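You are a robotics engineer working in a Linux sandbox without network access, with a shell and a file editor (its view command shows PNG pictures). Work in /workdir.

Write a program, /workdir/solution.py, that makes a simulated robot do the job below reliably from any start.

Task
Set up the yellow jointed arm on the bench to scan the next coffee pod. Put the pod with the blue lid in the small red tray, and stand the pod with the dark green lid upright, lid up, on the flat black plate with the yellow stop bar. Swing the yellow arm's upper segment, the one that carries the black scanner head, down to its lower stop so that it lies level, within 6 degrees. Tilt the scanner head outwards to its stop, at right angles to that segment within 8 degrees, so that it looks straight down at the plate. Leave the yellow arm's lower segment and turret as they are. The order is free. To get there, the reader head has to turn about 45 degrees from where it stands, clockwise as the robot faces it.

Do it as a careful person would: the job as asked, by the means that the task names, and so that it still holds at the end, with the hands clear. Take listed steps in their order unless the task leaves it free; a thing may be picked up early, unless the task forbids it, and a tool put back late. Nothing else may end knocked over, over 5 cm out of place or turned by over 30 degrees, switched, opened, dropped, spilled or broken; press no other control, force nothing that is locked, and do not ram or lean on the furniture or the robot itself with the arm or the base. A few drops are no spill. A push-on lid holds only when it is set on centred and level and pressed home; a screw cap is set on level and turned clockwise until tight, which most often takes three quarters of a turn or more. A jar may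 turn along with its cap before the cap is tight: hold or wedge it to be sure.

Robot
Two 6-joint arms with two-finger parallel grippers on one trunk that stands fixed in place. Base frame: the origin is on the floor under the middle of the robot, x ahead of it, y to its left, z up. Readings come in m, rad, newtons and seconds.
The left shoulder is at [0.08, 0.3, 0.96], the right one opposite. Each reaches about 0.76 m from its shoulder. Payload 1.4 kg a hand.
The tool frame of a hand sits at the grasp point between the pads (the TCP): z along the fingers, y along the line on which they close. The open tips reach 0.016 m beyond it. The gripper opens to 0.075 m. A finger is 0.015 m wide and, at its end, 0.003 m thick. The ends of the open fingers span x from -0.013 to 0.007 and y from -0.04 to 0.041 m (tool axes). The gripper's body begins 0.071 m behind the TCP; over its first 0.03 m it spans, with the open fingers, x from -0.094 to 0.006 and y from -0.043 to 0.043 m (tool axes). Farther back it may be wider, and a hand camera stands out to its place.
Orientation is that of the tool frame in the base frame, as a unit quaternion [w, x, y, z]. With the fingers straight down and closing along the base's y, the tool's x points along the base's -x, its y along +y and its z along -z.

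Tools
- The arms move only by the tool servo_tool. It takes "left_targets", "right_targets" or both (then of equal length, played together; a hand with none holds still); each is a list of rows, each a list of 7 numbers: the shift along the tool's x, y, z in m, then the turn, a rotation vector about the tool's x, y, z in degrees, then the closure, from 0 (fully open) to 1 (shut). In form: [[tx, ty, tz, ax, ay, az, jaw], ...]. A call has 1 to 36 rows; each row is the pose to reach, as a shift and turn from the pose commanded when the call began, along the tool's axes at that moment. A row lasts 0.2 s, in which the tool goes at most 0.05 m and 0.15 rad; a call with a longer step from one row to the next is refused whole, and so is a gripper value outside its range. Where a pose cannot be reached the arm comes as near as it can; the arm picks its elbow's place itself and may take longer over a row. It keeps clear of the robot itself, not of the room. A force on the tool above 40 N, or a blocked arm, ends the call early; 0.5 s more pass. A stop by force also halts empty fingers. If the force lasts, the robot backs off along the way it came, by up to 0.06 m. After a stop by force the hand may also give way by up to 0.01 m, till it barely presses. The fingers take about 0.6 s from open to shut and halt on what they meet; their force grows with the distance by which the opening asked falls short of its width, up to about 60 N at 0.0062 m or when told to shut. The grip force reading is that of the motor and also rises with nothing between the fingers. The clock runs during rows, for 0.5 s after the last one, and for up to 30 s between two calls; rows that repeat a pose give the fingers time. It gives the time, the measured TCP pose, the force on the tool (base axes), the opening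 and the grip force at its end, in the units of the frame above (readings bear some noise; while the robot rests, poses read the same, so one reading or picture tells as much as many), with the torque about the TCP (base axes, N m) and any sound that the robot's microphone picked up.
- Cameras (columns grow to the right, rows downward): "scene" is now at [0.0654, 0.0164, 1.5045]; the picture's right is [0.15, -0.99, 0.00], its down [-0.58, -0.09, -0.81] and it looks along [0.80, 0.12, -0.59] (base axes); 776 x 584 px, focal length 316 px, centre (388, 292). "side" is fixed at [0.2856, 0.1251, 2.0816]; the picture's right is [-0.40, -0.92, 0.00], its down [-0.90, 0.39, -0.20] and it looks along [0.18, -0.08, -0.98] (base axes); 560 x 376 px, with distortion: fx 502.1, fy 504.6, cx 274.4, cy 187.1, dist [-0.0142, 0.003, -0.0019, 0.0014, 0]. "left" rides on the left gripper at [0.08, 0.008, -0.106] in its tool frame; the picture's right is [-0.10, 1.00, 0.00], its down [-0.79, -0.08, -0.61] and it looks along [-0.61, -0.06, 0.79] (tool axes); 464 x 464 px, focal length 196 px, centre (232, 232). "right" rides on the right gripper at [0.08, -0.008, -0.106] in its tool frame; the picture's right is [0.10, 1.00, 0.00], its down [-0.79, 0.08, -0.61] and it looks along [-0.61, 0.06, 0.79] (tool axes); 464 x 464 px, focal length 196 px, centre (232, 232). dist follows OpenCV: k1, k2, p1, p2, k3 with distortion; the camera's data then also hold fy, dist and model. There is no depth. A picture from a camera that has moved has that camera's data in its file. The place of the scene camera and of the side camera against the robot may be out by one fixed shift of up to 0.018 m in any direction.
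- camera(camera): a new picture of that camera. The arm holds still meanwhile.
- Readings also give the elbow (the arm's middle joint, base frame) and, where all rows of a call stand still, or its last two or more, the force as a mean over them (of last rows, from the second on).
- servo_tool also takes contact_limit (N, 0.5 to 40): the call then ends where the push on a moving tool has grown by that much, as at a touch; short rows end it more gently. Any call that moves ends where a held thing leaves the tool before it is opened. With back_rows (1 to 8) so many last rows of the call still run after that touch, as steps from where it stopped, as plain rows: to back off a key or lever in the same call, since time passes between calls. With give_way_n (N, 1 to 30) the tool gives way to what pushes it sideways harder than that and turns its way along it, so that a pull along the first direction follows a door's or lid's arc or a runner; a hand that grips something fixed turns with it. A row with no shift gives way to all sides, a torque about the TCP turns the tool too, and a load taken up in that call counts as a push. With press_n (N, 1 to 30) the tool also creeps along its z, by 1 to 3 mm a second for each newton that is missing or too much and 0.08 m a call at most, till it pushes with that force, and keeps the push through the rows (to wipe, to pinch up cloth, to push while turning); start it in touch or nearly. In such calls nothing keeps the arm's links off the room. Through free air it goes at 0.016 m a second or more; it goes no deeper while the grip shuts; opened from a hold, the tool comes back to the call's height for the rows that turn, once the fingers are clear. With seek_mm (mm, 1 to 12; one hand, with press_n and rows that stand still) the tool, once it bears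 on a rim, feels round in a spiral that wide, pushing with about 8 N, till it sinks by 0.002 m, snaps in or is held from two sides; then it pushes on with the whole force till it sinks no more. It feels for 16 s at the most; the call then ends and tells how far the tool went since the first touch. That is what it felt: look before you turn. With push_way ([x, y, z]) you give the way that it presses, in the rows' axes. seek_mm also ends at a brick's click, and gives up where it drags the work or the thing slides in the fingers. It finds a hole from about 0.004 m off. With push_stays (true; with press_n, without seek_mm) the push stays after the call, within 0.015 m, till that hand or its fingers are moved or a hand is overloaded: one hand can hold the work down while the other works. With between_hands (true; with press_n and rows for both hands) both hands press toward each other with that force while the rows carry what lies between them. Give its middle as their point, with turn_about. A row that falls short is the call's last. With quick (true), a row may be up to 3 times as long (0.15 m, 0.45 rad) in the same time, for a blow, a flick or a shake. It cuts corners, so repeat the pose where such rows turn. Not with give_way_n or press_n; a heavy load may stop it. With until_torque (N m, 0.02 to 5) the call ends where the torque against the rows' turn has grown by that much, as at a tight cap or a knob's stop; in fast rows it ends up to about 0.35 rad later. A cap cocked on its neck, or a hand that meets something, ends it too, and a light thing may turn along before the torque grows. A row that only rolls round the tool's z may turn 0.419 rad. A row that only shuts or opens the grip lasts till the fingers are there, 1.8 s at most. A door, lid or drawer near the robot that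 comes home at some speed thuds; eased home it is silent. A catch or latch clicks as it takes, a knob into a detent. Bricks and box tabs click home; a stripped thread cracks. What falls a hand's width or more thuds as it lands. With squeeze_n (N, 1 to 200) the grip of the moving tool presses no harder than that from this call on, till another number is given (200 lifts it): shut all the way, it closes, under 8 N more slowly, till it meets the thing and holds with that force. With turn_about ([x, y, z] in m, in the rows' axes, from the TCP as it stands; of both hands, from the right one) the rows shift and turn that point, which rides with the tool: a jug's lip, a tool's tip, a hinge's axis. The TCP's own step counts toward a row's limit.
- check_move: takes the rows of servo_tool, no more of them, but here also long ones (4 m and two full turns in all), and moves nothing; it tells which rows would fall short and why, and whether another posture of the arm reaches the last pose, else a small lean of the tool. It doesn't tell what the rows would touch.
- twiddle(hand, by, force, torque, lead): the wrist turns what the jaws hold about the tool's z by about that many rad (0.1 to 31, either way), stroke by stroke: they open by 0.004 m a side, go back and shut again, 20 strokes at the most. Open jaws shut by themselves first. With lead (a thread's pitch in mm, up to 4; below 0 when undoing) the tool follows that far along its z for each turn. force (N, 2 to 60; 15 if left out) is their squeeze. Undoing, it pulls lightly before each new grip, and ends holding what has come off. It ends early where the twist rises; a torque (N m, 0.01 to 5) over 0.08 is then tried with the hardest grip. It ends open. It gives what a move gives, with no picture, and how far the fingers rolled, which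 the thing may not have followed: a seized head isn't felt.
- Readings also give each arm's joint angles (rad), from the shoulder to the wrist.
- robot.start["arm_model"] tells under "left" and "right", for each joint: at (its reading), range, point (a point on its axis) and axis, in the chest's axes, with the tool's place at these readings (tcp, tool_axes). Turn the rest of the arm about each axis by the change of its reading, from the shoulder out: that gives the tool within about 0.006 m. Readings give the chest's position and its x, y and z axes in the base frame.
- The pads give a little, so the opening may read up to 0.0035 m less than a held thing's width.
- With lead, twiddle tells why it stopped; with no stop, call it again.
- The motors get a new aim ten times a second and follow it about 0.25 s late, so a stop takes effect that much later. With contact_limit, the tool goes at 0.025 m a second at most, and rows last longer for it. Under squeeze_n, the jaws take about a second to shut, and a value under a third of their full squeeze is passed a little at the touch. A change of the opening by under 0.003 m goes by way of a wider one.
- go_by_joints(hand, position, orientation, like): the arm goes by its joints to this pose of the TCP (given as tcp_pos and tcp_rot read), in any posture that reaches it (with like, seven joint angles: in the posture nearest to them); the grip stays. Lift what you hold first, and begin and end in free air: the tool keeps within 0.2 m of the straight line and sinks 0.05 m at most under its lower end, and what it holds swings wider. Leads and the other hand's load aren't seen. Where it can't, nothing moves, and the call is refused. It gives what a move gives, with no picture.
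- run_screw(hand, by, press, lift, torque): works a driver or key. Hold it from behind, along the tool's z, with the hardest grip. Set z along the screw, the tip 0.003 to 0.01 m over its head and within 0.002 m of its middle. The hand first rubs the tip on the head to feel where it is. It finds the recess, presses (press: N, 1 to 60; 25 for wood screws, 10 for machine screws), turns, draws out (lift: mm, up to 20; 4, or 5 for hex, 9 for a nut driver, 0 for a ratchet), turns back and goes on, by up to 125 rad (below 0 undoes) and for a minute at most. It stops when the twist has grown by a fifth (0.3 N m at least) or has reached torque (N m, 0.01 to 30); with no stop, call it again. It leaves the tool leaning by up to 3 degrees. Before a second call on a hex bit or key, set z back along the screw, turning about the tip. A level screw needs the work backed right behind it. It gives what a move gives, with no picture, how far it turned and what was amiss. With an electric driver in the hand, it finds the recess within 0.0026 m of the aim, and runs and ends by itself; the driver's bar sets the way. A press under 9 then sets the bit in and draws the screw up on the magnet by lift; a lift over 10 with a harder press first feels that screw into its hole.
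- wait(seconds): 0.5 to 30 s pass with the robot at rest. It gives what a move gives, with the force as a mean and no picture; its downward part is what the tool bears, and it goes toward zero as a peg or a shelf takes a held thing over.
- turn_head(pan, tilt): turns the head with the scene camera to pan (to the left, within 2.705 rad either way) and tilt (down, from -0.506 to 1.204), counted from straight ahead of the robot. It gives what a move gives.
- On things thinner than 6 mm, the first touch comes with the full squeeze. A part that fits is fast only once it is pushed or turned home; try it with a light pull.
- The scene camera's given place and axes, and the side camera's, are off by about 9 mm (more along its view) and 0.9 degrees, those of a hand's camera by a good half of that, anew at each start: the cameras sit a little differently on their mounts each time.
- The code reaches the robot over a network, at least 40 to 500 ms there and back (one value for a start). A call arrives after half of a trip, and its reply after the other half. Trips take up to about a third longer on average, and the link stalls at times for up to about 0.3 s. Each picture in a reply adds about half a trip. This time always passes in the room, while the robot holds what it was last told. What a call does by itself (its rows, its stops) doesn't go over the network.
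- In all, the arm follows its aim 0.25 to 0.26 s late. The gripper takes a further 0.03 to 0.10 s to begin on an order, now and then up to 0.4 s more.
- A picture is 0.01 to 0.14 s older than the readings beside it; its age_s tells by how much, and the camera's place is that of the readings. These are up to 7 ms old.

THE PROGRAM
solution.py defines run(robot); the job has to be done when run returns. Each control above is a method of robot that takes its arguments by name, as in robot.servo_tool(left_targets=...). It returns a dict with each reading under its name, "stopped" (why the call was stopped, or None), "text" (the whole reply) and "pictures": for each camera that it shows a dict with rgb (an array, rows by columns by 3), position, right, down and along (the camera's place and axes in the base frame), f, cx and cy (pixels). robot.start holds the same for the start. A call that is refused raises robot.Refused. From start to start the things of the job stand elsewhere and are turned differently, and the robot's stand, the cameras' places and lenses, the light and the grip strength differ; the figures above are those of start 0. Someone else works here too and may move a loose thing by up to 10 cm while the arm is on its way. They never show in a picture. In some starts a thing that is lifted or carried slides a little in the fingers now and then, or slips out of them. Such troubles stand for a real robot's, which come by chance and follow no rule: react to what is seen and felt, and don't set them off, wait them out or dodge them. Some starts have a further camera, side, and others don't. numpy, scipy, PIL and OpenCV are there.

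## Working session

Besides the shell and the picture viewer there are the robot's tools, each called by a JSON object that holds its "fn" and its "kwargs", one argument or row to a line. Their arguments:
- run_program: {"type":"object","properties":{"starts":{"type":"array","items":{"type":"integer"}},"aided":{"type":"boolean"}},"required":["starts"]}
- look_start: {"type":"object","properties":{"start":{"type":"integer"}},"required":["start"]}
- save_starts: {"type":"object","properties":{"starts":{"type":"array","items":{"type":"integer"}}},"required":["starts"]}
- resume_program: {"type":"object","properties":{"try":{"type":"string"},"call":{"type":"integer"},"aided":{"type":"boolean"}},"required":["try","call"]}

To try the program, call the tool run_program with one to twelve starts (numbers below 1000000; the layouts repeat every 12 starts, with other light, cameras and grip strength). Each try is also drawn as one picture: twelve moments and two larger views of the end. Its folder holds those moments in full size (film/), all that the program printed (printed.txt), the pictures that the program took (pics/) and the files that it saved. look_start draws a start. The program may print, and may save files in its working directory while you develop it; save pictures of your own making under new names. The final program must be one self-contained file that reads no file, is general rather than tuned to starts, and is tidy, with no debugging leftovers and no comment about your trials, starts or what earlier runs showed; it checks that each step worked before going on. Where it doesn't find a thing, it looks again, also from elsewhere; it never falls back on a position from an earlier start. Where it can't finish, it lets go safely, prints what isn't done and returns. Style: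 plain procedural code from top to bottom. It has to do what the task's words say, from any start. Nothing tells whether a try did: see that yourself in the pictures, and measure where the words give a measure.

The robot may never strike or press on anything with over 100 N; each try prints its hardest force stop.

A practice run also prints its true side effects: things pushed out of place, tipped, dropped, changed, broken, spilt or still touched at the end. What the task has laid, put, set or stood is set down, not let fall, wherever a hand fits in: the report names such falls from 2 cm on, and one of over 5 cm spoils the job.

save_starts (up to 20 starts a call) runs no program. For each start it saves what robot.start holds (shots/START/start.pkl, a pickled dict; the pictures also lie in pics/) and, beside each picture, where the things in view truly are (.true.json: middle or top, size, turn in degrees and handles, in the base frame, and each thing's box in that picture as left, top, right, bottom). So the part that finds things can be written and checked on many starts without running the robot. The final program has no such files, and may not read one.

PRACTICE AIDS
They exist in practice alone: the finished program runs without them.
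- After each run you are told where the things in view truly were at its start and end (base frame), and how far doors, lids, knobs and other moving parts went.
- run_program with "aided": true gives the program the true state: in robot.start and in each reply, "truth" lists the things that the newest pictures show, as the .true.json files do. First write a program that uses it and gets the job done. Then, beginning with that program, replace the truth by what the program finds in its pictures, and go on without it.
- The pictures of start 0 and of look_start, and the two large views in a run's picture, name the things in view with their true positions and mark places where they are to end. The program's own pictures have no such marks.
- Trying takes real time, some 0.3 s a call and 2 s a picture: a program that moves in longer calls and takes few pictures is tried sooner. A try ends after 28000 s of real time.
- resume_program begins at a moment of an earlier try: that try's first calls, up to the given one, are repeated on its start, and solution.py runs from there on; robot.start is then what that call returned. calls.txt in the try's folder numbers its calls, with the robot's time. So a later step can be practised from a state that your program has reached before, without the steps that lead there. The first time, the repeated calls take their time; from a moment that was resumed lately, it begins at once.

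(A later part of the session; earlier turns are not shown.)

```bash
cd /workdir && cat src/a_head.py src/b_vis.py src/c_shapes.py
```

```text
"""Swap the pods in the scanning cell and fold the yellow arm out over the plate.

Places are kept in the cell's frame: origin on the floor under the yellow arm's turret, x away from the
robot, y from the turret to the plate. Each picture is tied to that frame by matching the cell's edges.
"""
import re

import cv2
import numpy as np
from scipy.spatial.transform import Rotation as Rot

X, Y, Z = np.eye(3)
LIGHT, YELLOW, RED, RIM = range(4)
SIDE = {"left": 1.0, "right": -1.0}
OPEN = 0.075
BENCH = 0.8
POD_HEIGHT, POD_RADIUS, LID_RADIUS = 0.045, 0.025, 0.0219
PLATE, PLATE_HALF = np.array([0.0, 0.295, BENCH + 0.003]), np.array([0.094, 0.067])
TRAY_HALF, TRAY_FLOOR, TRAY_RIM = np.array([0.085, 0.055]), BENCH + 0.005, BENCH + 0.051
SHOULDER_HUB = np.array([0.0, 0.0, BENCH + 0.13])
LOWER = np.array([0.0, np.sin(np.radians(10)), np.cos(np.radians(10))])
ELBOW_HUB = SHOULDER_HUB + 0.26 * LOWER


def unit(v):
    v = np.asarray(v, float)
    return v / np.maximum(np.linalg.norm(v, axis=-1, keepdims=True), 1e-12)


def turn(axis, degrees):
    return cv2.Rodrigues(np.asarray(axis, float) * np.radians(degrees))[0]


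def spin(vector):
    return cv2.Rodrigues(np.asarray(vector, float))[0]


def aim(heading, tilt, roll=0.0):
    """Tool axes: fingers down, then tilted forward, then swung to the heading."""
    return turn(Z, heading) @ turn(Y, -tilt) @ np.diag([-1.0, 1.0, -1.0]) @ turn(Z, roll)


def grid(*axes):
    return np.stack(np.meshgrid(*axes, indexing="ij"), -1).reshape(-1, len(axes)).astype(float)


# ---- Pictures and edge matching. An outline's rows: point, tangent, way in which the picture rises, channel.

def make_view(picture):
    rgb = np.asarray(picture["rgb"], np.float32)
    r, g, b = rgb[..., 0], rgb[..., 1], rgb[..., 2]
    gain = 120 / (cv2.GaussianBlur(rgb.mean(2), (0, 0), 12) + 30)
    maps = [16 * np.sqrt(rgb.mean(2) + 4), gain * (np.minimum(r, g) - b), gain * (r - g), 16 * np.sqrt(r + 4)]
    return {"rgb": rgb, "maps": maps, "slopes": {}, "hidden": np.zeros(r.shape, np.float32), "f": float(picture["f"]),
            "mid": np.array([picture["cx"], picture["cy"]]) - 0.5, "pos": np.array(picture["position"], float),
            "axes": np.array([picture["right"], picture["down"], picture["along"]], float).T}


def project(view, points):
    local = (np.asarray(points, float) - view["pos"]) @ view["axes"]
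    depth = local[..., 2:]
    return np.where(depth > 0.02, view["mid"] + view["f"] * local[..., :2] / np.maximum(depth, 0.02), -1e4)


def on_level(view, uv, height):
    """The points at this height that the pixels show."""
    rays = np.c_[(uv - view["mid"]) / view["f"], np.ones(len(uv))] @ view["axes"].T
    return view["pos"] + rays * ((height - view["pos"][2]) / np.minimum(rays[:, 2:], -1e-3))


def sample(image, uv):
    flat = uv.reshape(-1, 2).astype(np.float32)
    padded = np.concatenate([flat, np.zeros((1024 - len(flat) % 1024, 2), np.float32)]).reshape(-1, 1024, 2)
    out = cv2.remap(image, padded, None, cv2.INTER_LINEAR, borderMode=cv2.BORDER_REPLICATE)
    return out.reshape((-1,) + image.shape[2:])[:len(flat)].reshape(uv.shape[:-1] + image.shape[2:])


def in_sight(view, uv):
    rows, cols = view["hidden"].shape
    return (uv > 3).all(-1) & (uv[..., 0] < cols - 4) & (uv[..., 1] < rows - 4) & (sample(view["hidden"], uv) < 0.5)


def hide(view, points):
    """Mark the part of the picture that a convex body with these corners covers."""
    uv = project(view, points)
    uv = uv[uv[:, 0] > -5e3].astype(np.int32)
    if len(uv) > 2:
        cv2.fillConvexPoly(view["hidden"], cv2.convexHull(uv), 1.0)


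def line(a, b, count, rising, channel=LIGHT):
    a, b = np.asarray(a, float), np.asarray(b, float)
    points = a + (b - a) * np.linspace(0, 1, count)[:, None]
    return np.c_[points, np.tile(np.r_[unit(b - a), rising, channel], (count, 1))]


def arc(centre, u, v, radius, degrees, sign=1, channel=LIGHT):
    a = np.radians(np.asarray(degrees, float))[:, None]
    out = np.cos(a) * u + np.sin(a) * v
    return np.c_[centre + radius * out, np.cos(a) * v - np.sin(a) * u, sign * out, np.full(len(a), channel)]


def displaced(points, centre, moves):
    """The points after each move: a shift, and a rotation vector about the centre."""
    moves = np.atleast_2d(moves)
    return (points - centre) @ Rot.from_rotvec(-moves[:, 3:]).as_matrix() + centre + moves[:, None, :3]


def corrected(view, centre, move):
    """The view to which things in their own place look as the moved ones look to this one."""
    back = spin(-move[3:])
    return dict(view, pos=back @ (view["pos"] - centre - move[:3]) + centre, axes=back @ view["axes"])


def edge_pixels(view, outline, centre, moves):
    p = outline[:, :3]
    uv, ahead, aside = (project(view, displaced(q, centre, moves))
                        for q in (p, p + 1e-3 * outline[:, 3:6], p + 1e-3 * outline[:, 6:9]))
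    normal = unit(ahead - uv)[..., ::-1] * [-1, 1]
    return uv, normal * np.sign(((aside - uv) * normal).sum(-1, keepdims=True))


def edge_scores(view, outline, centre, moves, blur):
    """Mean edge strength along the outline, from 0 to 1, for each of the moves."""
    if len(moves) > 1000:
        return np.concatenate([edge_scores(view, outline, centre, moves[k:k + 1000], blur) for k in range(0, len(moves), 1000)])
    if blur not in view["slopes"]:
        soft = [cv2.GaussianBlur(m, (0, 0), blur) for m in view["maps"]]
        view["slopes"][blur] = [np.dstack(np.gradient(m)[::-1]) * np.float32(2.5 * np.hypot(blur, 0.8)) for m in soft]
    uv, normal = edge_pixels(view, outline, centre, moves)
    score = np.zeros(uv.shape[:2])
    for channel in np.unique(outline[:, 9]).astype(int):
        own = outline[:, 9] == channel
        slope = sample(view["slopes"][blur][channel], uv[:, own])
        size = np.linalg.norm(slope, axis=-1)
        agree = np.maximum((slope * normal[:, own]).sum(-1) / (size + 1e-6), 0) ** 2
        score[:, own] = agree * agree * agree * size / (size + 12.0)
    return (score * in_sight(view, uv)).mean(1)


def edge_offsets(view, outline, uv, normal, reach):
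    """How far along its normal each outline pixel is from an edge, and whether it has one."""
    steps = np.arange(-reach - 1, reach + 1.01, 0.25)
    at = (uv[:, None, None] + steps[None, :, None, None] * normal[:, None, None]
          + np.array([-1.0, 0, 1])[None, None, :, None] * (normal[:, ::-1] * [-1, 1])[:, None, None])
    profile = np.zeros(at.shape[:2])
    for channel in np.unique(outline[:, 9]).astype(int):
        own = outline[:, 9] == channel
        profile[own] = sample(view["maps"][channel], at[own]).mean(2)
    rise, steps = profile[:, 8:] - profile[:, :-8], steps[4:-4]
    best = np.argmax(rise * np.exp(-0.5 * (steps / reach) ** 2), 1)
    rows, inner = np.arange(len(best)), np.clip(best, 2, len(steps) - 3)
    lo, top, hi = rise[rows, inner - 2], rise[rows, inner], rise[rows, inner + 2]
    offset = steps[inner] + 0.5 * np.clip(0.5 * (hi - lo) / np.maximum(2 * top - lo - hi, 1e-3), -1, 1)
    return offset, (top > 7) & (best == inner) & in_sight(view, uv)


def refine(view, outline, centre, draw, spread, reaches=(4, 3, 2, 2), noise=1.5):
    """Settle the move spread @ draw on the nearest edges."""
    for reach in reaches:
        move = spread @ draw
        uv, normal = (a[0] for a in edge_pixels(view, outline, centre, move))
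        offset, found = edge_offsets(view, outline, uv, normal, reach)
        nudged = project(view, displaced(outline[:, :3], centre, move + 1e-5 * np.eye(6)))
        slopes = ((nudged - uv) * normal).sum(-1).T / 1e-5 @ spread
        step = np.zeros(len(draw))
        for _ in range(4):
            weight = found / (1 + ((offset - slopes @ step) / (0.3 * reach)) ** 2) / noise ** 2
            info = slopes.T @ (slopes * weight[:, None]) + np.eye(len(draw))
            step = np.linalg.solve(info, slopes.T @ (weight * offset) - draw)
        draw = draw + step
    hits = found & (np.abs(offset - slopes @ step) < 1.0)
    return {"move": spread @ draw, "cov": spread @ np.linalg.solve(info, spread.T), "hits": hits,
            "seen": in_sight(view, uv), "merit": hits.sum() - 0.5 * draw @ draw}


def match(view, outline, centre, spread, tries=2000, blurs=(4.0, 2.5, 1.5), noise=1.5):
    """The move that lays the outline on the picture's edges; spread is a root of its covariance."""
    rng = np.random.default_rng(0)
    size = spread.shape[1]
    draws = np.r_[np.zeros((1, size)), rng.normal(size=(tries, size))]
    for blur, width in zip(blurs, (0.35, 0.18, 0.09)):
        score = edge_scores(view, outline, centre, draws @ spread.T, blur) * np.exp(-0.004 * (draws ** 2).sum(1))
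        best = draws[np.argsort(-score)[:tries // 60]]
        draws = np.r_[best, np.repeat(best, 25, 0) + width * rng.normal(size=(25 * len(best), size))]
    fits = [refine(view, outline, centre, draw, spread, noise=noise) for draw in [np.zeros(size), *best[:16:3]]]
    return max(fits, key=lambda fit: fit["merit"])


# ---- The shapes of the cell and of the hand.

def wrist_hub(lift):
    return ELBOW_HUB + turn(X, lift) @ [0.0, 0.25, 0.0]


def bar_sides(start, along, half_x, half_n, ends, eye, count, sign, channel):
    """The two long silhouette edges, seen from eye, of a bar that lies in the yellow arm's plane."""
    across = np.cross(X, along)
    corners = [start + sx * half_x * X + sn * half_n * across for sx in (1, -1) for sn in (1, -1)]
    side = unit(np.cross(along, start - eye))
    order = np.argsort([unit(np.cross(along, c - eye)) @ np.cross(along, side) for c in corners])
    return [line(corners[k] + ends[0] * along, corners[k] + ends[1] * along, count, s * sign * side, channel)
            for k, s in ((order[0], -1), (order[-1], 1))]


def segment_outline(start, along, half_x, half_n, panel, first, ends, eye):
    """A yellow segment's silhouette, but for its dull underside, and the black panel on its near face."""
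    across, face = np.cross(X, along), start - half_x * X
    parts = [edge for edge in bar_sides(start, along, half_x, half_n, ends, eye, 10, -1, YELLOW)
             if edge[0, 0] < 0 or (edge[0, :3] - start) @ across * across[2] > -0.5 * half_n]
    if unit(eye - face - 0.12 * along)[0] < -0.25:
        parts += [line(face + s * panel * across + ends[0] * along, face + s * panel * across + ends[1] * along, 12, s * across, YELLOW)
                  for s in (1, -1)]
        parts += [line(face + first * along + 0.005 * across, face + first * along - 0.005 * across, 4, -along, YELLOW)]
    return parts


def base_outline(eye):
    """The parts of the cell that stay put: plate, stop bar, foot, turret and lower segment."""
    y, z, half = PLATE[1], BENCH, PLATE_HALF[1]
    parts = segment_outline(SHOULDER_HUB, LOWER, 0.0193, 0.0221, 0.0134, 0.0437, (0.065, 0.195), eye)
    for s in (1, -1):
        edge = z + 0.003 * (s * (eye[1] - y) < half)
        parts += [line([-0.07, y + s * half, edge], [0.088, y + s * half, edge], 12, s * Y)]
    foot = z + 0.006 * (eye[1] < 0.069)
    turret = arc([0, 0, z + 0.064], X, Y, 0.0416, np.degrees(np.arctan2(eye[1], eye[0])) + np.arange(-60, 61, 12), channel=YELLOW)
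    turret[:, 6:9] = Z
    return np.concatenate(parts + [
        line([0.0938, y - 0.06, z + 0.003], [0.0938, y + 0.06, z + 0.003], 10, X),
        line([-0.0912, y - 0.04, z + 0.0165], [-0.0912, y + 0.04, z + 0.0165], 7, -X, YELLOW),
        line([-0.0985, y - 0.06, z + 0.003], [-0.0985, y + 0.06, z + 0.003], 7, X, YELLOW),
        line([-0.0685, -0.06, z], [-0.0685, 0.06, z], 8, -X),
        line([-0.06, 0.069, foot], [0.115, 0.069, foot], 12, Y), turret])


def upper_outline(lift, eye):
    along, across = turn(X, lift) @ Y, turn(X, lift) @ Z
    parts = segment_outline(ELBOW_HUB, along, 0.0166, 0.0168, 0.0103, 0.0374, (0.055, 0.18), eye)
    if (eye - ELBOW_HUB) @ across < -0.06:
        under = ELBOW_HUB + 0.0162 * X - 0.0157 * across
        return np.concatenate(parts + [line(under + 0.055 * along, under + 0.17 * along, 12, X)])
    return np.concatenate(parts + [arc(wrist_hub(lift) - 0.0233 * X, along, across, 0.0126, range(-40, 200, 24), channel=YELLOW)])


def head_outline(lift, fold, eye):
    """The scanner head's dark window where the eye sees that, else its sides and its end."""
    along = turn(X, lift - fold) @ -Z
    across, end = np.cross(X, along), wrist_hub(lift) - 0.019 * X + 0.0703 * along
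    window = wrist_hub(lift) + 0.0755 * along
    if unit(eye - window) @ along > 0.25:
        return np.concatenate([line(window + s * u - 0.8 * v, window + s * u + 0.8 * v, 8, s * unit(u))
                               for s in (1, -1) for u, v in ((0.0148 * X, 0.0158 * across), (0.0158 * across, 0.0148 * X))])
    return np.concatenate(bar_sides(wrist_hub(lift), along, 0.019, 0.0204, (0.045, 0.068), eye, 6, 1, LIGHT)
                          + [line(end - 0.014 * across, end + 0.014 * across, 6, along)])


def lid_outline(top):
    return arc(top, X, Y, LID_RADIUS, range(0, 360, 15), channel=RIM)


def tray_outline(tray, eye):
    centre, axes = tray
    parts = []
    for k in (0, 1):
        for s in (1, -1):
            out, along = s * axes[:, k], 0.8 * TRAY_HALF[1 - k] * axes[:, 1 - k]
            middle = centre + TRAY_HALF[k] * out
            middle = middle + 0.002 * (Z - out) if unit(eye - middle) @ out > 0.15 else middle + (TRAY_RIM - BENCH) * Z
            parts += [line(middle - along, middle + along, 12, -out, RED)]
    return np.concatenate(parts)


def finger_outline(side):
    """The open fingers as the hand's own camera sees them, in the tool frame."""
    parts = [line([0.007, side * 0.008, -0.0601], [0.007, side * 0.022, -0.0601], 5, Z)]
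    for s in (1, -1):
        parts += [line([0.007, s * 0.0398, 0.01], [0.007, s * 0.0428, -0.006], 5, s * Y),
                  line([0.007, s * 0.0443, -0.012], [0.007, s * 0.0586, -0.045], 10, s * Y),
                  line([0.007, s * 0.0596, -0.05], [0.007, s * 0.061, -0.059], 4, s * Y),
                  line([-0.016, s * 0.0374, 0.008], [-0.042, s * 0.0388, -0.023], 10, -s * Y),
                  line([0.007, s * 0.0385, 0.016], [0.007, s * 0.0395, 0.016], 3, Z)]
    return np.concatenate(parts)


FINGER = np.array([[0.005, 0.002, 0.014], [-0.011, 0.002, 0.014], [0.004, 0.003, 0.0], [-0.02, 0.003, 0.0],
                   [0.004, 0.011, -0.02], [-0.034, 0.009, -0.02], [0.004, 0.02, -0.04], [-0.05, 0.018, -0.04],
                   [0.004, 0.024, -0.058], [-0.045, 0.024, -0.058], [-0.092, 0.024, -0.058],
                   [0.004, 0.024, -0.07], [-0.092, 0.024, -0.07]])
BODY = np.array([[x, y, z, 0.006] for x in (0.0, -0.045, -0.088) for y in (-0.04, 0.0, 0.04) for z in (-0.077, -0.09)]
                + [[-0.045, 0, z, 0.032] for z in (-0.115, -0.14, -0.17)]
                + [[0.02, 0, -0.115, 0.009], [0.05, 0, -0.115, 0.011], [0.088, 0, -0.116, 0.022]])


def arm_posture(hand, pos, rot):
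    """For a TCP pose in the base frame: spheres along the arm, the reach to spare (m), and each joint's place and axis."""
    wrist = pos + rot @ [-0.0446, 0.0, -0.166]
    foot = np.array([0.06, 0.3 * SIDE[hand], 0.96])
    out = unit((wrist - foot) * [1, 1, 0])
    pitch_axis, tool = np.array([-out[1], out[0], 0.0]), rot[:, 2]
    sideways = tool @ pitch_axis
    link = unit(tool - sideways * pitch_axis)
    yaw_axis = (link @ out) * Z - link[2] * out
    shoulder, knuckle = foot + 0.02 * out, wrist - 0.074 * link
    far = np.linalg.norm(knuckle - shoulder)
    along = (knuckle - shoulder) / far
    near = np.clip((far ** 2 + 0.264 ** 2 - 0.252 ** 2) / (2 * far), 0, 0.264)
    elbow = shoulder + near * along + np.sqrt(0.264 ** 2 - near ** 2) * ((along @ out) * Z - along[2] * out)
    forearm = knuckle - elbow
    pitch = np.arctan2(link @ out, -link[2]) - np.arctan2(forearm @ out, -forearm[2]) + 0.24
    roll = np.arccos(np.clip(-rot[:, 0] @ yaw_axis, -1, 1))
    lean = np.arctan2((elbow - shoulder) @ out, (elbow - shoulder)[2])
    angles = min(1.53 - abs(pitch), 1.4 - abs(np.arcsin(np.clip(sideways, -1, 1))), 2.05 - roll, 1.3 + lean, out[0])
    centres = np.r_[[wrist + 0.06 * yaw_axis, wrist - 0.035 * link], knuckle - np.linspace(0, 1, 6)[:, None] * forearm]
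    joints = [(foot, Z), (shoulder, pitch_axis), (elbow, pitch_axis), (knuckle, pitch_axis), (wrist, yaw_axis), (wrist, tool)]
    return np.c_[centres, [0.04, 0.04, 0.04, 0.035, 0.035, 0.04, 0.045, 0.05]], min(0.511 - far, far - 0.12, 0.1 * angles), joints
```

```bash
cd /workdir && cat src/d_move.py src/e_room.py
```

```text
# ---- Moving. A hand's readings are off by its joints' offsets, by a shift of the cell and by a drifting rest;
# the hand camera's pictures narrow these down.

ERROR_SPREAD = np.r_[np.radians([1.0, 1.0, 1.0, 2.5, 2.5, 4.0]), [0.012] * 3, [0.003] * 3, np.radians([1.0] * 3)]
DRIFT = np.r_[[0.0] * 9, [0.008] * 3, np.radians([2.0] * 3)]


def read_pose(job, hand):
    w, x, y, z = job["reading"][hand + "_tcp_rot"]
    return np.array(job["reading"][hand + "_tcp_pos"], float), Rot.from_quat([x, y, z, w]).as_matrix()


def error_map(job, hand, pos, rot):
    """Takes the error state to the shift and turn of the hand in the cell, at this reading."""
    axes = job["cell"][1]
    places, joint_axes = map(np.array, zip(*arm_posture(hand, pos, rot)[2]))
    joints = np.c_[np.cross(joint_axes, pos - places) @ axes, joint_axes @ axes].T
    return np.c_[joints, np.eye(6)[:, :3], np.eye(6)]


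def hand_pose(job, hand):
    """Where the hand truly is in the cell, as well as is known."""
    (pos, rot), (origin, axes) = read_pose(job, hand), job["cell"]
    error = error_map(job, hand, pos, rot) @ job["error"][hand]["mean"]
    return axes.T @ (pos - origin) + error[:3], spin(error[3:]) @ axes.T @ rot


def as_read(job, hand, pos, rot):
    """The reading that belongs to a true pose in the cell."""
    origin, axes = job["cell"]
    read = origin + axes @ pos, axes @ rot
    for _ in range(2):
        error = error_map(job, hand, *read) @ job["error"][hand]["mean"]
        read = origin + axes @ (pos - error[:3]), axes @ spin(-error[3:]) @ rot
    return read


def angle_between(a, b):
    return np.degrees(np.arccos(np.clip((np.trace(a.T @ b) - 1) / 2, -1, 1)))


def blend(a, b, share):
    return a[0] + share * (b[0] - a[0]), a[1] @ spin(share * cv2.Rodrigues(a[1].T @ b[1])[0])


def path(poses, step, degrees=6.0):
    """Poses along straight lines, the first left out, no further apart than step and degrees."""
    out = []
    for a, b in zip(poses, poses[1:]):
        count = int(np.ceil(max(np.linalg.norm(b[0] - a[0]) / step, angle_between(a[1], b[1]) / degrees, 1)))
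        out += [blend(a, b, k / count) for k in range(1, count + 1)]
    return out


def play(job, hand, poses, **options):
    """Command poses in the base frame, one a row, as far as the arm reaches. True if it came to the last."""
    for first in range(0, len(poses), 36):
        pos, rot = job["command"][hand]
        part = poses[first:first + 36]
        rows = [[*map(float, rot.T @ (p - pos)), *map(float, Rot.from_matrix(rot.T @ r).as_rotvec(degrees=True)), job["jaw"][hand]]
                for p, r in part]
        short = np.abs(rows)[:, :6].max() > 1e-6 and re.search(r"short: row (\d+)", job["robot"].check_move(**{hand + "_targets": rows})["text"])
        count = int(short.group(1)) - 1 if short else len(rows)
        if short:
            note("SHORT", short.string[:200])
        if count:
            job["reading"] = job["robot"].servo_tool(**{hand + "_targets": rows[:count]}, **options)
            stopped = job["reading"]["stopped"] or "out of reach" in job["reading"]["text"]
            job["command"][hand] = read_pose(job, hand) if stopped else part[count - 1]
            note("play", hand, count, job["reading"][hand + "_ft_force"], job["reading"][hand + "_grip_width"], *(["STOP", stopped] if stopped else []))
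        if short or stopped:
            return False
    return True


def move(job, hand, waypoints, step=0.03, **options):
    """Take the hand through poses in the cell along straight lines."""
    poses = path([job["command"][hand]] + [as_read(job, hand, *pose) for pose in waypoints], step)
    return play(job, hand, poses + poses[-1:], **options)


def settle(job, hand, pose, within=0.002, most=0.025):
    """Lead the command past a pose, by so much at the most, until the soft joints have brought the hand there."""
    goal = as_read(job, hand, *pose)
    for _ in range(8):
        (pos, rot), (led_pos, led_rot) = read_pose(job, hand), job["command"][hand]
        led = led_pos + 0.9 * (goal[0] - pos), blend((pos, rot), goal, 0.7)[1] @ rot.T @ led_rot
        if np.linalg.norm(goal[0] - pos) < within or np.linalg.norm(led[0] - goal[0]) > most:
            break
        poses = path([(led_pos, led_rot), led], 0.01)
        if not play(job, hand, poses + poses[-1:]):
            break
    note("settle", _, 1000 * (read_pose(job, hand)[0] - goal[0]), "lead", 1000 * (job["command"][hand][0] - goal[0]))
    return np.linalg.norm(goal[0] - read_pose(job, hand)[0]) < within + 0.005


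def opening(job, hand):
    return float(job["reading"][hand + "_grip_width"])


def set_jaw(job, hand, width, **options):
    job["jaw"][hand] = float(np.clip(1 - width / OPEN, 0, 1))
    return play(job, hand, [job["command"][hand]] * 4, **options)


# ---- Room to move in.

def block(centre, half, axes=np.eye(3), rounded=False):
    """An obstacle: a box, or a cylinder about the third of its axes."""
    return np.r_[centre, half, np.ravel(axes), rounded]


def obstacles(job, without=()):
    """The bench, the yellow arm, its neighbours and the loose things, in the cell frame."""
    upper, head, across = turn(X, job["lift"]), turn(X, job["lift"] - job["fold"]), turn(Y, 90)
    wrist = wrist_hub(job["lift"])
    parts = {"bench": [block([0.3, 0.2, BENCH - 0.04], [0.412, 1.0, 0.04])],
             "stop bar": [block([-0.092, PLATE[1], BENCH + 0.008], [0.007, 0.068, 0.008])],
             "foot": [block([0.03, 0, BENCH + 0.004], [0.1, 0.07, 0.005]),
                      block([0.092, 0, BENCH + 0.019], [0.03, 0.064, 0.019]),
                      block([0.091, -0.04, BENCH + 0.04], [0.016, 0.016, 0.008], rounded=True),
                      block([0, 0, BENCH + 0.035], [0.054, 0.054, 0.035], rounded=True),
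                      block([0, 0, BENCH + 0.08], [0.045, 0.045, 0.015], rounded=True)],
             "lower": [block(SHOULDER_HUB - 0.012 * X, [0.032, 0.032, 0.05], across, True),
                       block(SHOULDER_HUB + 0.13 * LOWER, [0.023, 0.13, 0.024], turn(X, 80)),
                       block(ELBOW_HUB - 0.014 * X, [0.032, 0.032, 0.046], across, True)],
             "upper": [block(ELBOW_HUB + upper @ [0, 0.135, 0], [0.019, 0.135, 0.019], upper)],
             "head": [block(wrist + head @ [-0.017, 0, -0.03], [0.039, 0.022, 0.044], head)],
             "leak tester": [block([0.025, 0.58, BENCH + 0.035], [0.12, 0.085, 0.035]),
                             block([0.0, 0.58, BENCH + 0.1], [0.065, 0.065, 0.047], rounded=True)],
             "case": [block([0.11, -0.37, BENCH + 0.145], [0.2, 0.16, 0.145])]}
    for colour, pod in job["pods"].items():
        parts[colour] = [block(pod["centre"], [POD_RADIUS, POD_RADIUS, POD_HEIGHT / 2], pod["axes"], True)]
    if job["tray"]:
        centre, axes = job["tray"]
        parts["tray"] = [block(centre + s * (TRAY_HALF[k] - 0.003) * axes[:, k] + 0.027 * Z, [*np.where(np.arange(2) == k, 0.003, TRAY_HALF), 0.027], axes)
                         for k in (0, 1) for s in (1, -1)]
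    return np.array([b for name, blocks in parts.items() if name not in without for b in blocks])


def gaps(spheres, blocks):
    """The gap between each sphere and the nearest obstacle."""
    local = np.abs((spheres[None, :, :3] - blocks[:, None, :3]) @ blocks[:, 6:15].reshape(-1, 3, 3))
    rounded = blocks[:, 15] > 0
    local[rounded, :, 0] = np.hypot(local[rounded, :, 0], local[rounded, :, 1])
    local[rounded, :, 1] = 0.0
    over = local - blocks[:, None, 3:6]
    return (np.linalg.norm(np.maximum(over, 0), axis=-1) + np.minimum(over.max(-1), 0)).min(0) - spheres[:, 3]


def hand_spheres(width):
    finger = np.c_[FINGER + [0, width / 2, 0], np.full(len(FINGER), 0.002)]
    return np.r_[finger, finger * [1, -1, 1, 1], BODY]


def room(job, hand, pose, shape, blocks):
    """The least gap (m) round the hand, of this shape, and its arm; below zero too where the arm can't reach."""
    (pos, rot), (origin, axes) = pose, job["cell"]
    arm, spare, _ = arm_posture(hand, *as_read(job, hand, pos, rot))
    if spare < 0.002:
        return spare - 0.05
    arm[:, :3] = (arm[:, :3] - origin) @ axes
    return min(gaps(np.r_[np.c_[pos + shape[:, :3] @ rot.T, shape[:, 3]], arm], blocks).min(), 3 * spare)


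def go(job, hand, goal, margin=0.03, load=None, step=0.03):
    """Take the hand to a pose by a way that keeps the margin, as far as both ends allow."""
    if np.linalg.norm(job["command"][hand][0] - read_pose(job, hand)[0]) > 0.03:
        note("RESYNC")
        job["command"][hand] = read_pose(job, hand)
    start, blocks = hand_pose(job, hand), obstacles(job)
    shape = hand_spheres(opening(job, hand)) if load is None else np.r_[hand_spheres(opening(job, hand)), load]
    ends = [(pose[0], room(job, hand, pose, shape, blocks) - 0.002) for pose in (start, goal)]
    rng, best, least = np.random.default_rng(0), None, np.inf
    for k in range(150):
        scatter = 0.02 + 0.15 * k / 150
        way = [blend(start, goal, share) for share in (rng.uniform(0, 0.4), rng.uniform(0.6, 1))] if k else []
        way = [(pos + scatter * (0.5 * rng.normal(size=3) + [-0.4, 0, 0.4]), rot) for pos, rot in way] + [goal]
        lack = 0.0
        for pose in path([start] + way, 0.025, 10):
            need = min(margin, *(gap + 0.15 * np.linalg.norm(pose[0] - pos) for pos, gap in ends))
            lack = max(lack, need - room(job, hand, pose, shape, blocks))
            if lack >= least:
                break
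        if lack < least:
            best, least = way, lack
        if least <= 0:
            break
    note("go", hand, goal[0] * 1000, "tries", k, "lack", least * 1000, "ends", [round(e[1] * 1000) for e in ends])
    return least < 0.6 * margin and move(job, hand, best, step)


def other(hand):
    return "right" if hand == "left" else "left"


def rest_pose(job, hand):
    origin, axes = job["cell"]
    return axes.T @ ([0.26, 0.33 * SIDE[hand], 0.99] - origin), axes.T @ aim(0, 15)


def park(job, hand):
    pose = rest_pose(job, hand)
    return np.linalg.norm(hand_pose(job, hand)[0] - pose[0]) < 0.04 or go(job, hand, pose)
```

```bash
cd /workdir && cat src/f_look.py
```

```text
# ---- Looking.

def picture(job, camera):
    return make_view(job["robot"].camera(camera=camera)["pictures"][camera])


def in_cell(view, cell):
    origin, axes = cell
    return dict(view, pos=axes.T @ (view["pos"] - origin), axes=axes.T @ view["axes"])


def find_cell(view):
    """The cell's origin and axes in the base frame, from a scene picture, or None."""
    guess = np.array([0.52, -0.2, 0.0])
    near = in_cell(view, (guess, np.eye(3)))
    moves = grid(np.arange(-0.18, 0.2, 0.015), np.arange(-0.25, 0.26, 0.015), [0], [0], [0], np.radians(np.arange(-24, 25, 6)))
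    scores = edge_scores(near, base_outline(near["pos"])[::2], PLATE / 2, moves, 4.0)
    fits = []
    for move in moves[np.argsort(-scores)[:40:4]]:
        axes = spin(move[3:])
        cell = guess + move[:3] + PLATE / 2 - axes @ PLATE / 2, axes
        seen = in_cell(view, cell)
        fits.append((match(seen, base_outline(seen["pos"]), PLATE / 2, np.diag([0.012, 0.012, 0.012, 0.01, 0.01, 0.04]), 300, (2.5, 1.5)), cell))
    fit, (origin, axes) = max(fits, key=lambda pair: pair[0]["merit"])
    note("cell", fit["hits"].sum(), fit["seen"].sum())
    if fit["hits"].mean() < 0.6:
        return None
    yaw = spin(fit["move"][3:] * Z)
    return origin + axes @ (fit["move"][:3] + PLATE / 2 - yaw @ PLATE / 2) * [1, 1, 0], axes @ yaw


def hide_hands(job, view):
    """Mask what the robot's own arms cover in a scene view."""
    origin, axes = job["cell"]
    corners = grid([-1, 1], [-1, 1], [-1, 1])
    for hand in SIDE:
        pos, rot = hand_pose(job, hand)
        hide(view, pos + hand_spheres(opening(job, hand))[:, :3] @ rot.T)
        for sphere in arm_posture(hand, *read_pose(job, hand))[0]:
            hide(view, (sphere[:3] - origin) @ axes + 0.7 * sphere[3] * corners)


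def scene_view(job):
    """A new scene picture, tied to the cell; None if the cell isn't made out in it."""
    view = in_cell(picture(job, "scene"), job["cell"])
    hide_hands(job, view)
    fit = match(view, base_outline(view["pos"]), view["pos"], np.diag([0.012] * 3 + [0.015] * 3), 1500, noise=1.0)
    note("scene", fit["hits"].sum(), fit["seen"].sum(), fit["move"][:3] * 1000)
    return corrected(view, view["pos"], fit["move"]) if fit["hits"].sum() > max(50, 0.6 * fit["seen"].sum()) else None


def hand_view(job, hand, load=None):
    """A new picture of a hand's camera, tied to the cell; where that works ("tied"), it also narrows down the hand's error."""
    view = in_cell(picture(job, hand), read_pose(job, hand))
    view["pos"] = view["pos"] + [-0.001, 0, 0.011]
    if hand not in job["mount"] and opening(job, hand) > OPEN - 0.002:
        fit = match(view, finger_outline(SIDE[hand]), view["pos"], np.diag([0.005, 0.005, 0.006] + [0.007] * 3), 1500)
        note("fingers", fit["hits"].sum(), fit["move"][:3] * 1000)
        if fit["hits"].mean() > 0.65:
            job["mount"][hand] = view["pos"].copy(), fit["move"]
    view = corrected(view, *job["mount"].get(hand, (Z, np.zeros(6))))
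    half = opening(job, hand) / 2
    for s in (1, -1):
        hide(view, np.r_[FINGER + [0.004, half + 0.002, 0.004], FINGER * [1, 0, 1] + [-0.004, half - 0.002, 0.004]] * [1, s, 1])
    hide(view, grid([0.01, -0.094], [-0.062, 0.062], [-0.057, -0.13]))
    if load is not None:
        hide(view, (load[:, None, :3] + 1.1 * load[:, None, 3:] * np.r_[np.eye(3), -np.eye(3), unit(grid([-1, 1], [-1, 1], [-1, 1]))]).reshape(-1, 3))
    (pos, rot), error = hand_pose(job, hand), job["error"][hand]
    view = dict(view, pos=pos + rot @ view["pos"], axes=rot @ view["axes"])
    travel = np.linalg.norm(pos - error["at"][0]) / 0.3 + angle_between(rot, error["at"][1]) / 90
    cov = error["cov"] + np.diag(DRIFT ** 2) * min(travel + 0.02, 1.0)
    onto = error_map(job, hand, *read_pose(job, hand))
    prior = onto @ cov @ onto.T
    outline = np.concatenate([base_outline(view["pos"]), upper_outline(job["lift"], view["pos"]), head_outline(job["lift"], job["fold"], view["pos"])]
                             + [lid_outline(pod["centre"] + POD_HEIGHT / 2 * Z) for pod in job["pods"].values() if upright(pod)]
                             + ([tray_outline(job["tray"], view["pos"])] if job["tray"] else []))
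    fit = match(view, outline, pos, np.linalg.cholesky(prior), 3000)
    note("hand", hand, fit["hits"].sum(), fit["seen"].sum(), fit["move"][:3] * 1000, np.degrees(fit["move"][3:]), "sd", np.sqrt(np.diag(fit["cov"])[:3]) * 1000)
    show(view, outline, pos, fit)
    if hand not in job["mount"] or fit["hits"].sum() < max(25, 0.5 * fit["seen"].sum()):
        return dict(view, tied=False)
    gain = cov @ onto.T @ np.linalg.inv(prior)
    change = -np.r_[spin(-fit["move"][3:]) @ fit["move"][:3], fit["move"][3:]]
    error.update(mean=error["mean"] + gain @ change, cov=cov - gain @ (prior - fit["cov"]) @ gain.T, at=(pos, rot))
    return dict(corrected(view, pos, fit["move"]), tied=True)


def best_angle(view, outline_at, angles):
    """The angle at which an outline lies best on the picture's edges, and the share of it that does."""
    still = np.zeros((1, 6))
    scores = np.array([edge_scores(view, outline_at(a), Z, still, 0.8)[0] for a in angles])
    weight = np.maximum(scores - 0.85 * scores.max(), 0) * (np.abs(angles - angles[np.argmax(scores)]) < 8)
    return float(angles @ weight / max(weight.sum(), 1e-9)), scores.max()


def measure_arm(job, view):
    """Read the upper segment's lift and the head's fold, in degrees, off a view. True if both show."""
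    lift, sure = best_angle(view, lambda a: upper_outline(a, view["pos"]), np.arange(-6, 66, 0.5))
    fold, sure_too = best_angle(view, lambda a: head_outline(lift, a, view["pos"]), np.arange(-40, 56, 1.0))
    note("arm", round(lift, 1), round(sure, 2), round(fold, 1), round(sure_too, 2))
    if sure > 0.35:
        job["lift"] = lift
    if sure > 0.35 and sure_too > 0.2:
        job["fold"] = fold + 1.0
    return sure > 0.35 and sure_too > 0.2


def find_tray(view):
    """The red tray's middle on the bench and its axes, or None."""
    r, g, b = np.moveaxis(cv2.GaussianBlur(view["rgb"], (0, 0), 1), 2, 0)
    red = (r > 1.7 * g + 8) & (g < 1.35 * b + 8) & (view["hidden"] < 0.5)
    points = on_level(view, np.argwhere(red)[:, ::-1], BENCH + 0.03)
    points = points[np.linalg.norm(points - PLATE, axis=1) < 0.4]
    if len(points) < 200:
        return None
    centre = np.median(points, 0) * [1, 1, 0] + BENCH * Z
    fits = []
    for yaw in range(-90, 90, 30):
        tray = centre, turn(Z, yaw)
        fits.append((match(view, tray_outline(tray, view["pos"]), centre, np.diag([0.02, 0.02, 0, 0, 0, 0.25])[:, [0, 1, 5]], 240), tray))
    fit, tray = max(fits, key=lambda pair: pair[0]["merit"])
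    tray = centre + fit["move"][:3], spin(fit["move"][3:]) @ tray[1]
    fit = refine(view, tray_outline(tray, view["pos"]), tray[0], np.zeros(3), np.diag([0.01, 0.01, 0, 0, 0, 0.1])[:, [0, 1, 5]])
    note("tray", fit["hits"].sum(), fit["seen"].sum())
    return (tray[0] + fit["move"][:3], spin(fit["move"][3:]) @ tray[1]) if fit["hits"].sum() > max(17, 0.5 * fit["seen"].sum()) else None


def in_tray(job, point, inset=0.0):
    centre, axes = job["tray"]
    return bool((np.abs((point - centre) @ axes)[:2] < TRAY_HALF - inset).all())


def on_plate(point, inset=0.0):
    return bool((np.abs(point - PLATE)[:2] < PLATE_HALF - inset).all())


def upright(pod):
    return pod["axes"][2, 2] > 0.98


def floor_under(job, point):
    return TRAY_FLOOR if job["tray"] and in_tray(job, point) else PLATE[2] if on_plate(point, -0.01) else BENCH


def lid_tint(view, top, axes):
    """How far a lid's colour leans from its white rim's to blue, and to green."""
    disc = grid(np.linspace(-0.9, 0.9, 13), np.linspace(-0.9, 0.9, 13))
    disc = disc[np.linalg.norm(disc, axis=1) < 0.9] * LID_RADIUS @ axes[:, :2].T
    r, g, b = np.log(sample(view["rgb"], project(view, top + disc)).mean(0) + 5)
    rim = sample(view["rgb"], project(view, arc(top, axes[:, 0], axes[:, 1], 0.0236, range(0, 360, 15))[:, :3])).mean(0)
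    white = np.log(rim + 5)
    return b - g - (white[2] - white[1]), g - r - (white[1] - white[0])


def find_standing_pods(job, view, around, reach):
    """Pods that stand lid up within reach (along x and y) of a place, by colour."""
    level = np.array([around[0], around[1], BENCH + POD_HEIGHT + 0.002])
    step = np.linalg.norm(level - view["pos"]) / view["f"]
    moves = grid(np.arange(-reach[0], reach[0], step), np.arange(-reach[1], reach[1], step), [0], [0], [0], [0])
    scores, pods = edge_scores(view, lid_outline(level), level, moves, 0.8), {}
    for _ in range(6):
        k = np.argmax(scores)
        score, top = scores[k], level + moves[k, :3]
        scores[np.linalg.norm(moves - moves[k], axis=1) < 0.02] = 0
        top = on_level(view, project(view, top[None]), floor_under(job, top) + POD_HEIGHT)[0]
        fit = refine(view, lid_outline(top), top, np.zeros(3), np.diag([0.008, 0.008, 0.0015, 0, 0, 0])[:, :3], (2, 2, 1.5), 1.0)
        top = top + fit["move"][:3]
        blue, green = lid_tint(view, top, np.eye(3))
        if score > 0.45 and fit["hits"].mean() > 0.9:
            note("lid", top * 1000, round(score, 2), fit["hits"].sum(), round(blue, 2), round(green, 2))
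            pods.setdefault("blue" if blue > 0.07 else "green", {"centre": top - POD_HEIGHT / 2 * Z, "axes": np.eye(3)})
    return pods


def survey(job):
    """Park both hands and take in the whole cell with the head's camera. True if the cell was made out."""
    for hand in SIDE:
        park(job, hand)
    for pan, tilt in ((0.0, 0.8), (0.2, 0.7), (-0.2, 0.9)):
        if (pan, tilt) != job["gaze"]:
            job["reading"], job["gaze"] = job["robot"].turn_head(pan=pan, tilt=tilt), (pan, tilt)
        view = scene_view(job)
        if view is None:
            continue
        job["tray"] = find_tray(view)
        job["arm seen"] = measure_arm(job, view)
        job["pods"] = find_standing_pods(job, view, [0.08, 0.25], (0.2, 0.38))
        if job["tray"] and job["arm seen"] and len(job["pods"]) == 2:
            break
    return view is not None
```

```bash
cd /workdir && cat src/g_pods.py
```

```text
# ---- The pods.

GRIP_DEPTH, SQUEEZE, CARRY_GAP = 0.008, 15.0, 0.022


def hover(pose):
    return pose[0] + 0.05 * Z - 0.02 * unit(pose[1][:, 2] * [1, 1, 0]), pose[1]


def get_bearings(job, hand):
    """Before a hand's first job: show its camera the plate and the foot, from well clear of both."""
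    if hand in job["mount"] and job["error"][hand]["mean"].any():
        return True
    set_jaw(job, hand, OPEN)
    y, heading, tilt = (0.3, -20, 35) if hand == "left" else (0.17, 10, 40)
    for dx, dz, swing in ((0, 0, 0), (-0.02, 0.03, -15), (0.02, 0.02, 15)):
        pose = np.array([-0.14 + dx, y, BENCH + 0.18 + dz]), aim(heading + swing, tilt)
        if go(job, hand, pose, 0.05) and hand_view(job, hand)["tied"]:
            return True
    return False


def carry_level(job, point):
    """The height of a carried pod's foot above this place."""
    return (TRAY_RIM if in_tray(job, point) else PLATE[2]) + CARRY_GAP


def ways_to_hold(job, hand, tilt, foot, width, colour):
    """The room at each heading for a hand that holds a pod standing here, comes to it and lifts it."""
    blocks, shape, ways = obstacles(job, [colour]), hand_spheres(width), []
    level = TRAY_RIM + CARRY_GAP if colour == "blue" else carry_level(job, foot)
    for heading in range(-110, 111, 10):
        pos, rot = foot + (POD_HEIGHT - GRIP_DEPTH) * Z, aim(heading, tilt)
        gap = room(job, hand, (pos, rot), shape, blocks)
        if gap > 0.003:
            above = [hover((pos, rot)), (pos + (level - foot[2] + 0.005) * Z, rot)]
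            ways.append((min(gap, 0.017, *(room(job, hand, pose, shape, blocks) - 0.002 for pose in above)), heading))
    return [way for way in ways if way[0] > 0.003]


def goal_spots(job, colour):
    """Where the pod's foot may go, the best first."""
    if colour == "blue":
        centre, axes = job["tray"]
        spots = [centre + (TRAY_FLOOR - BENCH) * Z + along * axes[:, 0] for along in (0, -0.025, 0.025, -0.042, 0.042)]
    else:
        spots = [PLATE + [dx, dy, 0] for dx, dy in ((0, 0), (-0.02, -0.015), (-0.02, 0.015))]
    blocks = obstacles(job, [colour, "bench"])
    return [spot for spot in spots if gaps(np.r_[spot + 0.03 * Z, POD_RADIUS][None], blocks)[0] > 0.008]


def ways_to_put(job, hand, tilt, colour):
    """Each way to set the pod down at its goal: room, cost, heading and the place of its foot."""
    return [(gap, 0.001 * ((rank + 1) // 2) + 4e-5 * abs(heading + 30 * SIDE[hand]), heading, spot)
            for rank, spot in enumerate(goal_spots(job, colour)) for gap, heading in ways_to_hold(job, hand, tilt, spot, 0.06, colour)]


def plan_transfer(job, colour):
    """The hand, its tilt and its heading at the pod that leave the most room there and at the goal; or None."""
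    foot = job["pods"][colour]["centre"] - POD_HEIGHT / 2 * Z
    best, plan = -np.inf, None
    for hand in SIDE:
        for tilt in range(15, 56, 5):
            takes = ways_to_hold(job, hand, tilt, foot, OPEN, colour)
            for gap_there, cost, there, _ in ways_to_put(job, hand, tilt, colour) if takes else []:
                for gap_here, here in takes:
                    shunned = sum(hand == h and abs(tilt - t) < 10 and abs(here - a) < 20 for h, t, a in job["failed"])
                    score = (min(gap_here, gap_there) + 0.3 * (gap_here + gap_there) - cost - 1e-4 * abs(tilt - 35) - 0.003 * shunned
                             - 4e-5 * (abs(here - there) + abs(here + 30 * SIDE[hand])) + 0.002 * (hand in job["mount"]))
                    if score > best:
                        best, plan = score, (hand, tilt, here)
                        told = hand, tilt, here, there, gap_here * 1000, gap_there * 1000
    note("plan", colour, *(told if plan else ["none"]))
    return plan


def look_at_pod(job, hand, colour):
    """Place the pod anew from the hand's camera. True if it stands where it was thought to."""
    view, before = hand_view(job, hand), job["pods"][colour]["centre"]
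    pod = view["tied"] and find_standing_pods(job, view, before, (0.03, 0.03)).get(colour)
    if not pod:
        note("NOT SEEN", view["tied"])
        return False
    job["pods"][colour] = pod
    return np.linalg.norm(pod["centre"] - before) < 0.01


def holding(job, hand):
    return 0.03 < opening(job, hand) < 0.058


def withdraw(job, hand, width=OPEN):
    set_jaw(job, hand, width, squeeze_n=200)
    move(job, hand, [hover(hand_pose(job, hand))], 0.012)
    set_jaw(job, hand, OPEN)


def take_pod(job, hand, colour, rot):
    """Look from above, line up and grip the pod by its rim. The sphere that it fills in the tool frame, or None."""
    def grip(rise=0.0):
        return job["pods"][colour]["centre"] + (POD_HEIGHT / 2 - GRIP_DEPTH + rise) * Z, rot

    for extra in (0.04, 0.0):
        pos = hover(grip())[0] + extra * (Z - 0.5 * unit(rot[:, 2] * [1, 1, 0]))
        if extra and room(job, hand, (pos, rot), hand_spheres(OPEN), obstacles(job)) < 0.02:
            continue
        if not (go(job, hand, (pos, rot)) and look_at_pod(job, hand, colour)):
            return None
    if (move(job, hand, [grip(0.03)], 0.012) and settle(job, hand, grip(0.03), 0.005) and look_at_pod(job, hand, colour)
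            and move(job, hand, [grip()], 0.008) and settle(job, hand, grip())):
        set_jaw(job, hand, 0.0, squeeze_n=SQUEEZE)
        if holding(job, hand):
            pos, rot = hand_pose(job, hand)
            return np.r_[rot.T @ (job["pods"].pop(colour)["centre"] - pos), POD_RADIUS][None]
    withdraw(job, hand)
    return None


def held_over(load, spot, level, rot):
    """The hand's pose with the held pod's foot at this level over a spot."""
    return np.r_[spot[:2], level + POD_HEIGHT / 2] - rot @ load[0, :3], rot


def carry(job, hand, load, foot, rot):
    """Lift the held pod and bring it over a spot. True if it got there, still held."""
    pos, held = hand_pose(job, hand)
    centre = pos + held @ load[0, :3]
    lifted = held_over(load, centre, max(carry_level(job, centre), carry_level(job, foot), centre[2] - POD_HEIGHT / 2), held)
    if move(job, hand, [lifted], 0.012):
        settle(job, hand, lifted, 0.006)
    return (holding(job, hand) and go(job, hand, held_over(load, foot, carry_level(job, foot), rot), 0.016, load, 0.02)
            and holding(job, hand))


def set_down(job, hand, load, foot, rot):
    """Lower the held pod onto a spot. True if it stands there."""
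    above, down = held_over(load, foot, carry_level(job, foot), rot), held_over(load, foot, foot[2] - 0.001, rot)
    if move(job, hand, [above], 0.012) and move(job, hand, [down], 0.008):
        settle(job, hand, down, 0.002, 0.012)
    miss = hand_pose(job, hand)[0] - down[0]
    note("down", miss * 1000)
    return miss[2] < 0.016 and np.linalg.norm(miss[:2]) < 0.015


def tray_is_there(job, view):
    """Place the tray anew, from a hand's view or else with the head's camera. True if it has stayed."""
    before = job["tray"]
    tray = find_tray(view) if view["tied"] else None
    if tray is None:
        view = scene_view(job)
        tray = view and find_tray(view)
    job["tray"] = tray or before
    note("tray shift", tray and (tray[0] - before[0]) * 1000)
    return bool(tray) and np.linalg.norm(tray[0] - before[0]) < 0.01 and abs(tray[1][:, 0] @ before[1][:, 0]) > 0.99


def put_pod(job, hand, colour, load, tilt):
    """Carry the held pod to its goal and stand it there. The place of its foot, or None."""
    for _ in range(3):
        here = np.degrees(np.arctan2(*hand_pose(job, hand)[1][1::-1, 1])) - 90
        ways = ways_to_put(job, hand, tilt, colour)
        if not ways or not holding(job, hand):
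            return None
        _, _, heading, foot = max(ways, key=lambda way: way[0] - way[1] - 4e-5 * abs(way[2] - here))
        rot, tray = aim(heading, tilt), job["tray"]
        if not carry(job, hand, load, foot, rot):
            continue
        view = hand_view(job, hand, load)
        if colour == "blue":
            if not tray_is_there(job, view):
                continue
            foot = foot + job["tray"][0] - tray[0]
        if set_down(job, hand, load, foot, rot):
            return foot
    return None


def pod_in_place(job, colour):
    pod = job["pods"].get(colour)
    if pod is None:
        return False
    if colour == "blue":
        return bool(job["tray"]) and in_tray(job, pod["centre"], 0.015)
    return upright(pod) and on_plate(pod["centre"], 0.028)


def move_pod(job, colour):
    """One go at bringing a pod to its goal. Where that fails with the pod in the hand, it goes back to where it was."""
    plan = plan_transfer(job, colour)
    if plan and plan[0] not in job["mount"]:
        plan = get_bearings(job, plan[0]) and plan_transfer(job, colour)
    if not plan:
        return
    hand, tilt, heading = plan
    job["failed"].append(plan)
    park(job, other(hand))
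    load = take_pod(job, hand, colour, aim(heading, tilt)) if get_bearings(job, hand) else None
    if load is None:
        return
    pos, rot = hand_pose(job, hand)
    home = pos + rot @ load[0, :3] - POD_HEIGHT / 2 * Z
    foot = put_pod(job, hand, colour, load, tilt)
    if foot is None and holding(job, hand):
        if not carry(job, hand, load, home, rot):
            pos, rot = hand_pose(job, hand)
            home = pos + rot @ load[0, :3]
        foot = np.r_[home[:2], floor_under(job, home)]
        set_down(job, hand, load, foot, rot)
    if holding(job, hand):
        job["pods"][colour] = {"centre": foot + POD_HEIGHT / 2 * Z, "axes": np.eye(3)}
    else:
        note("LOST")
    withdraw(job, hand, 0.062)
```

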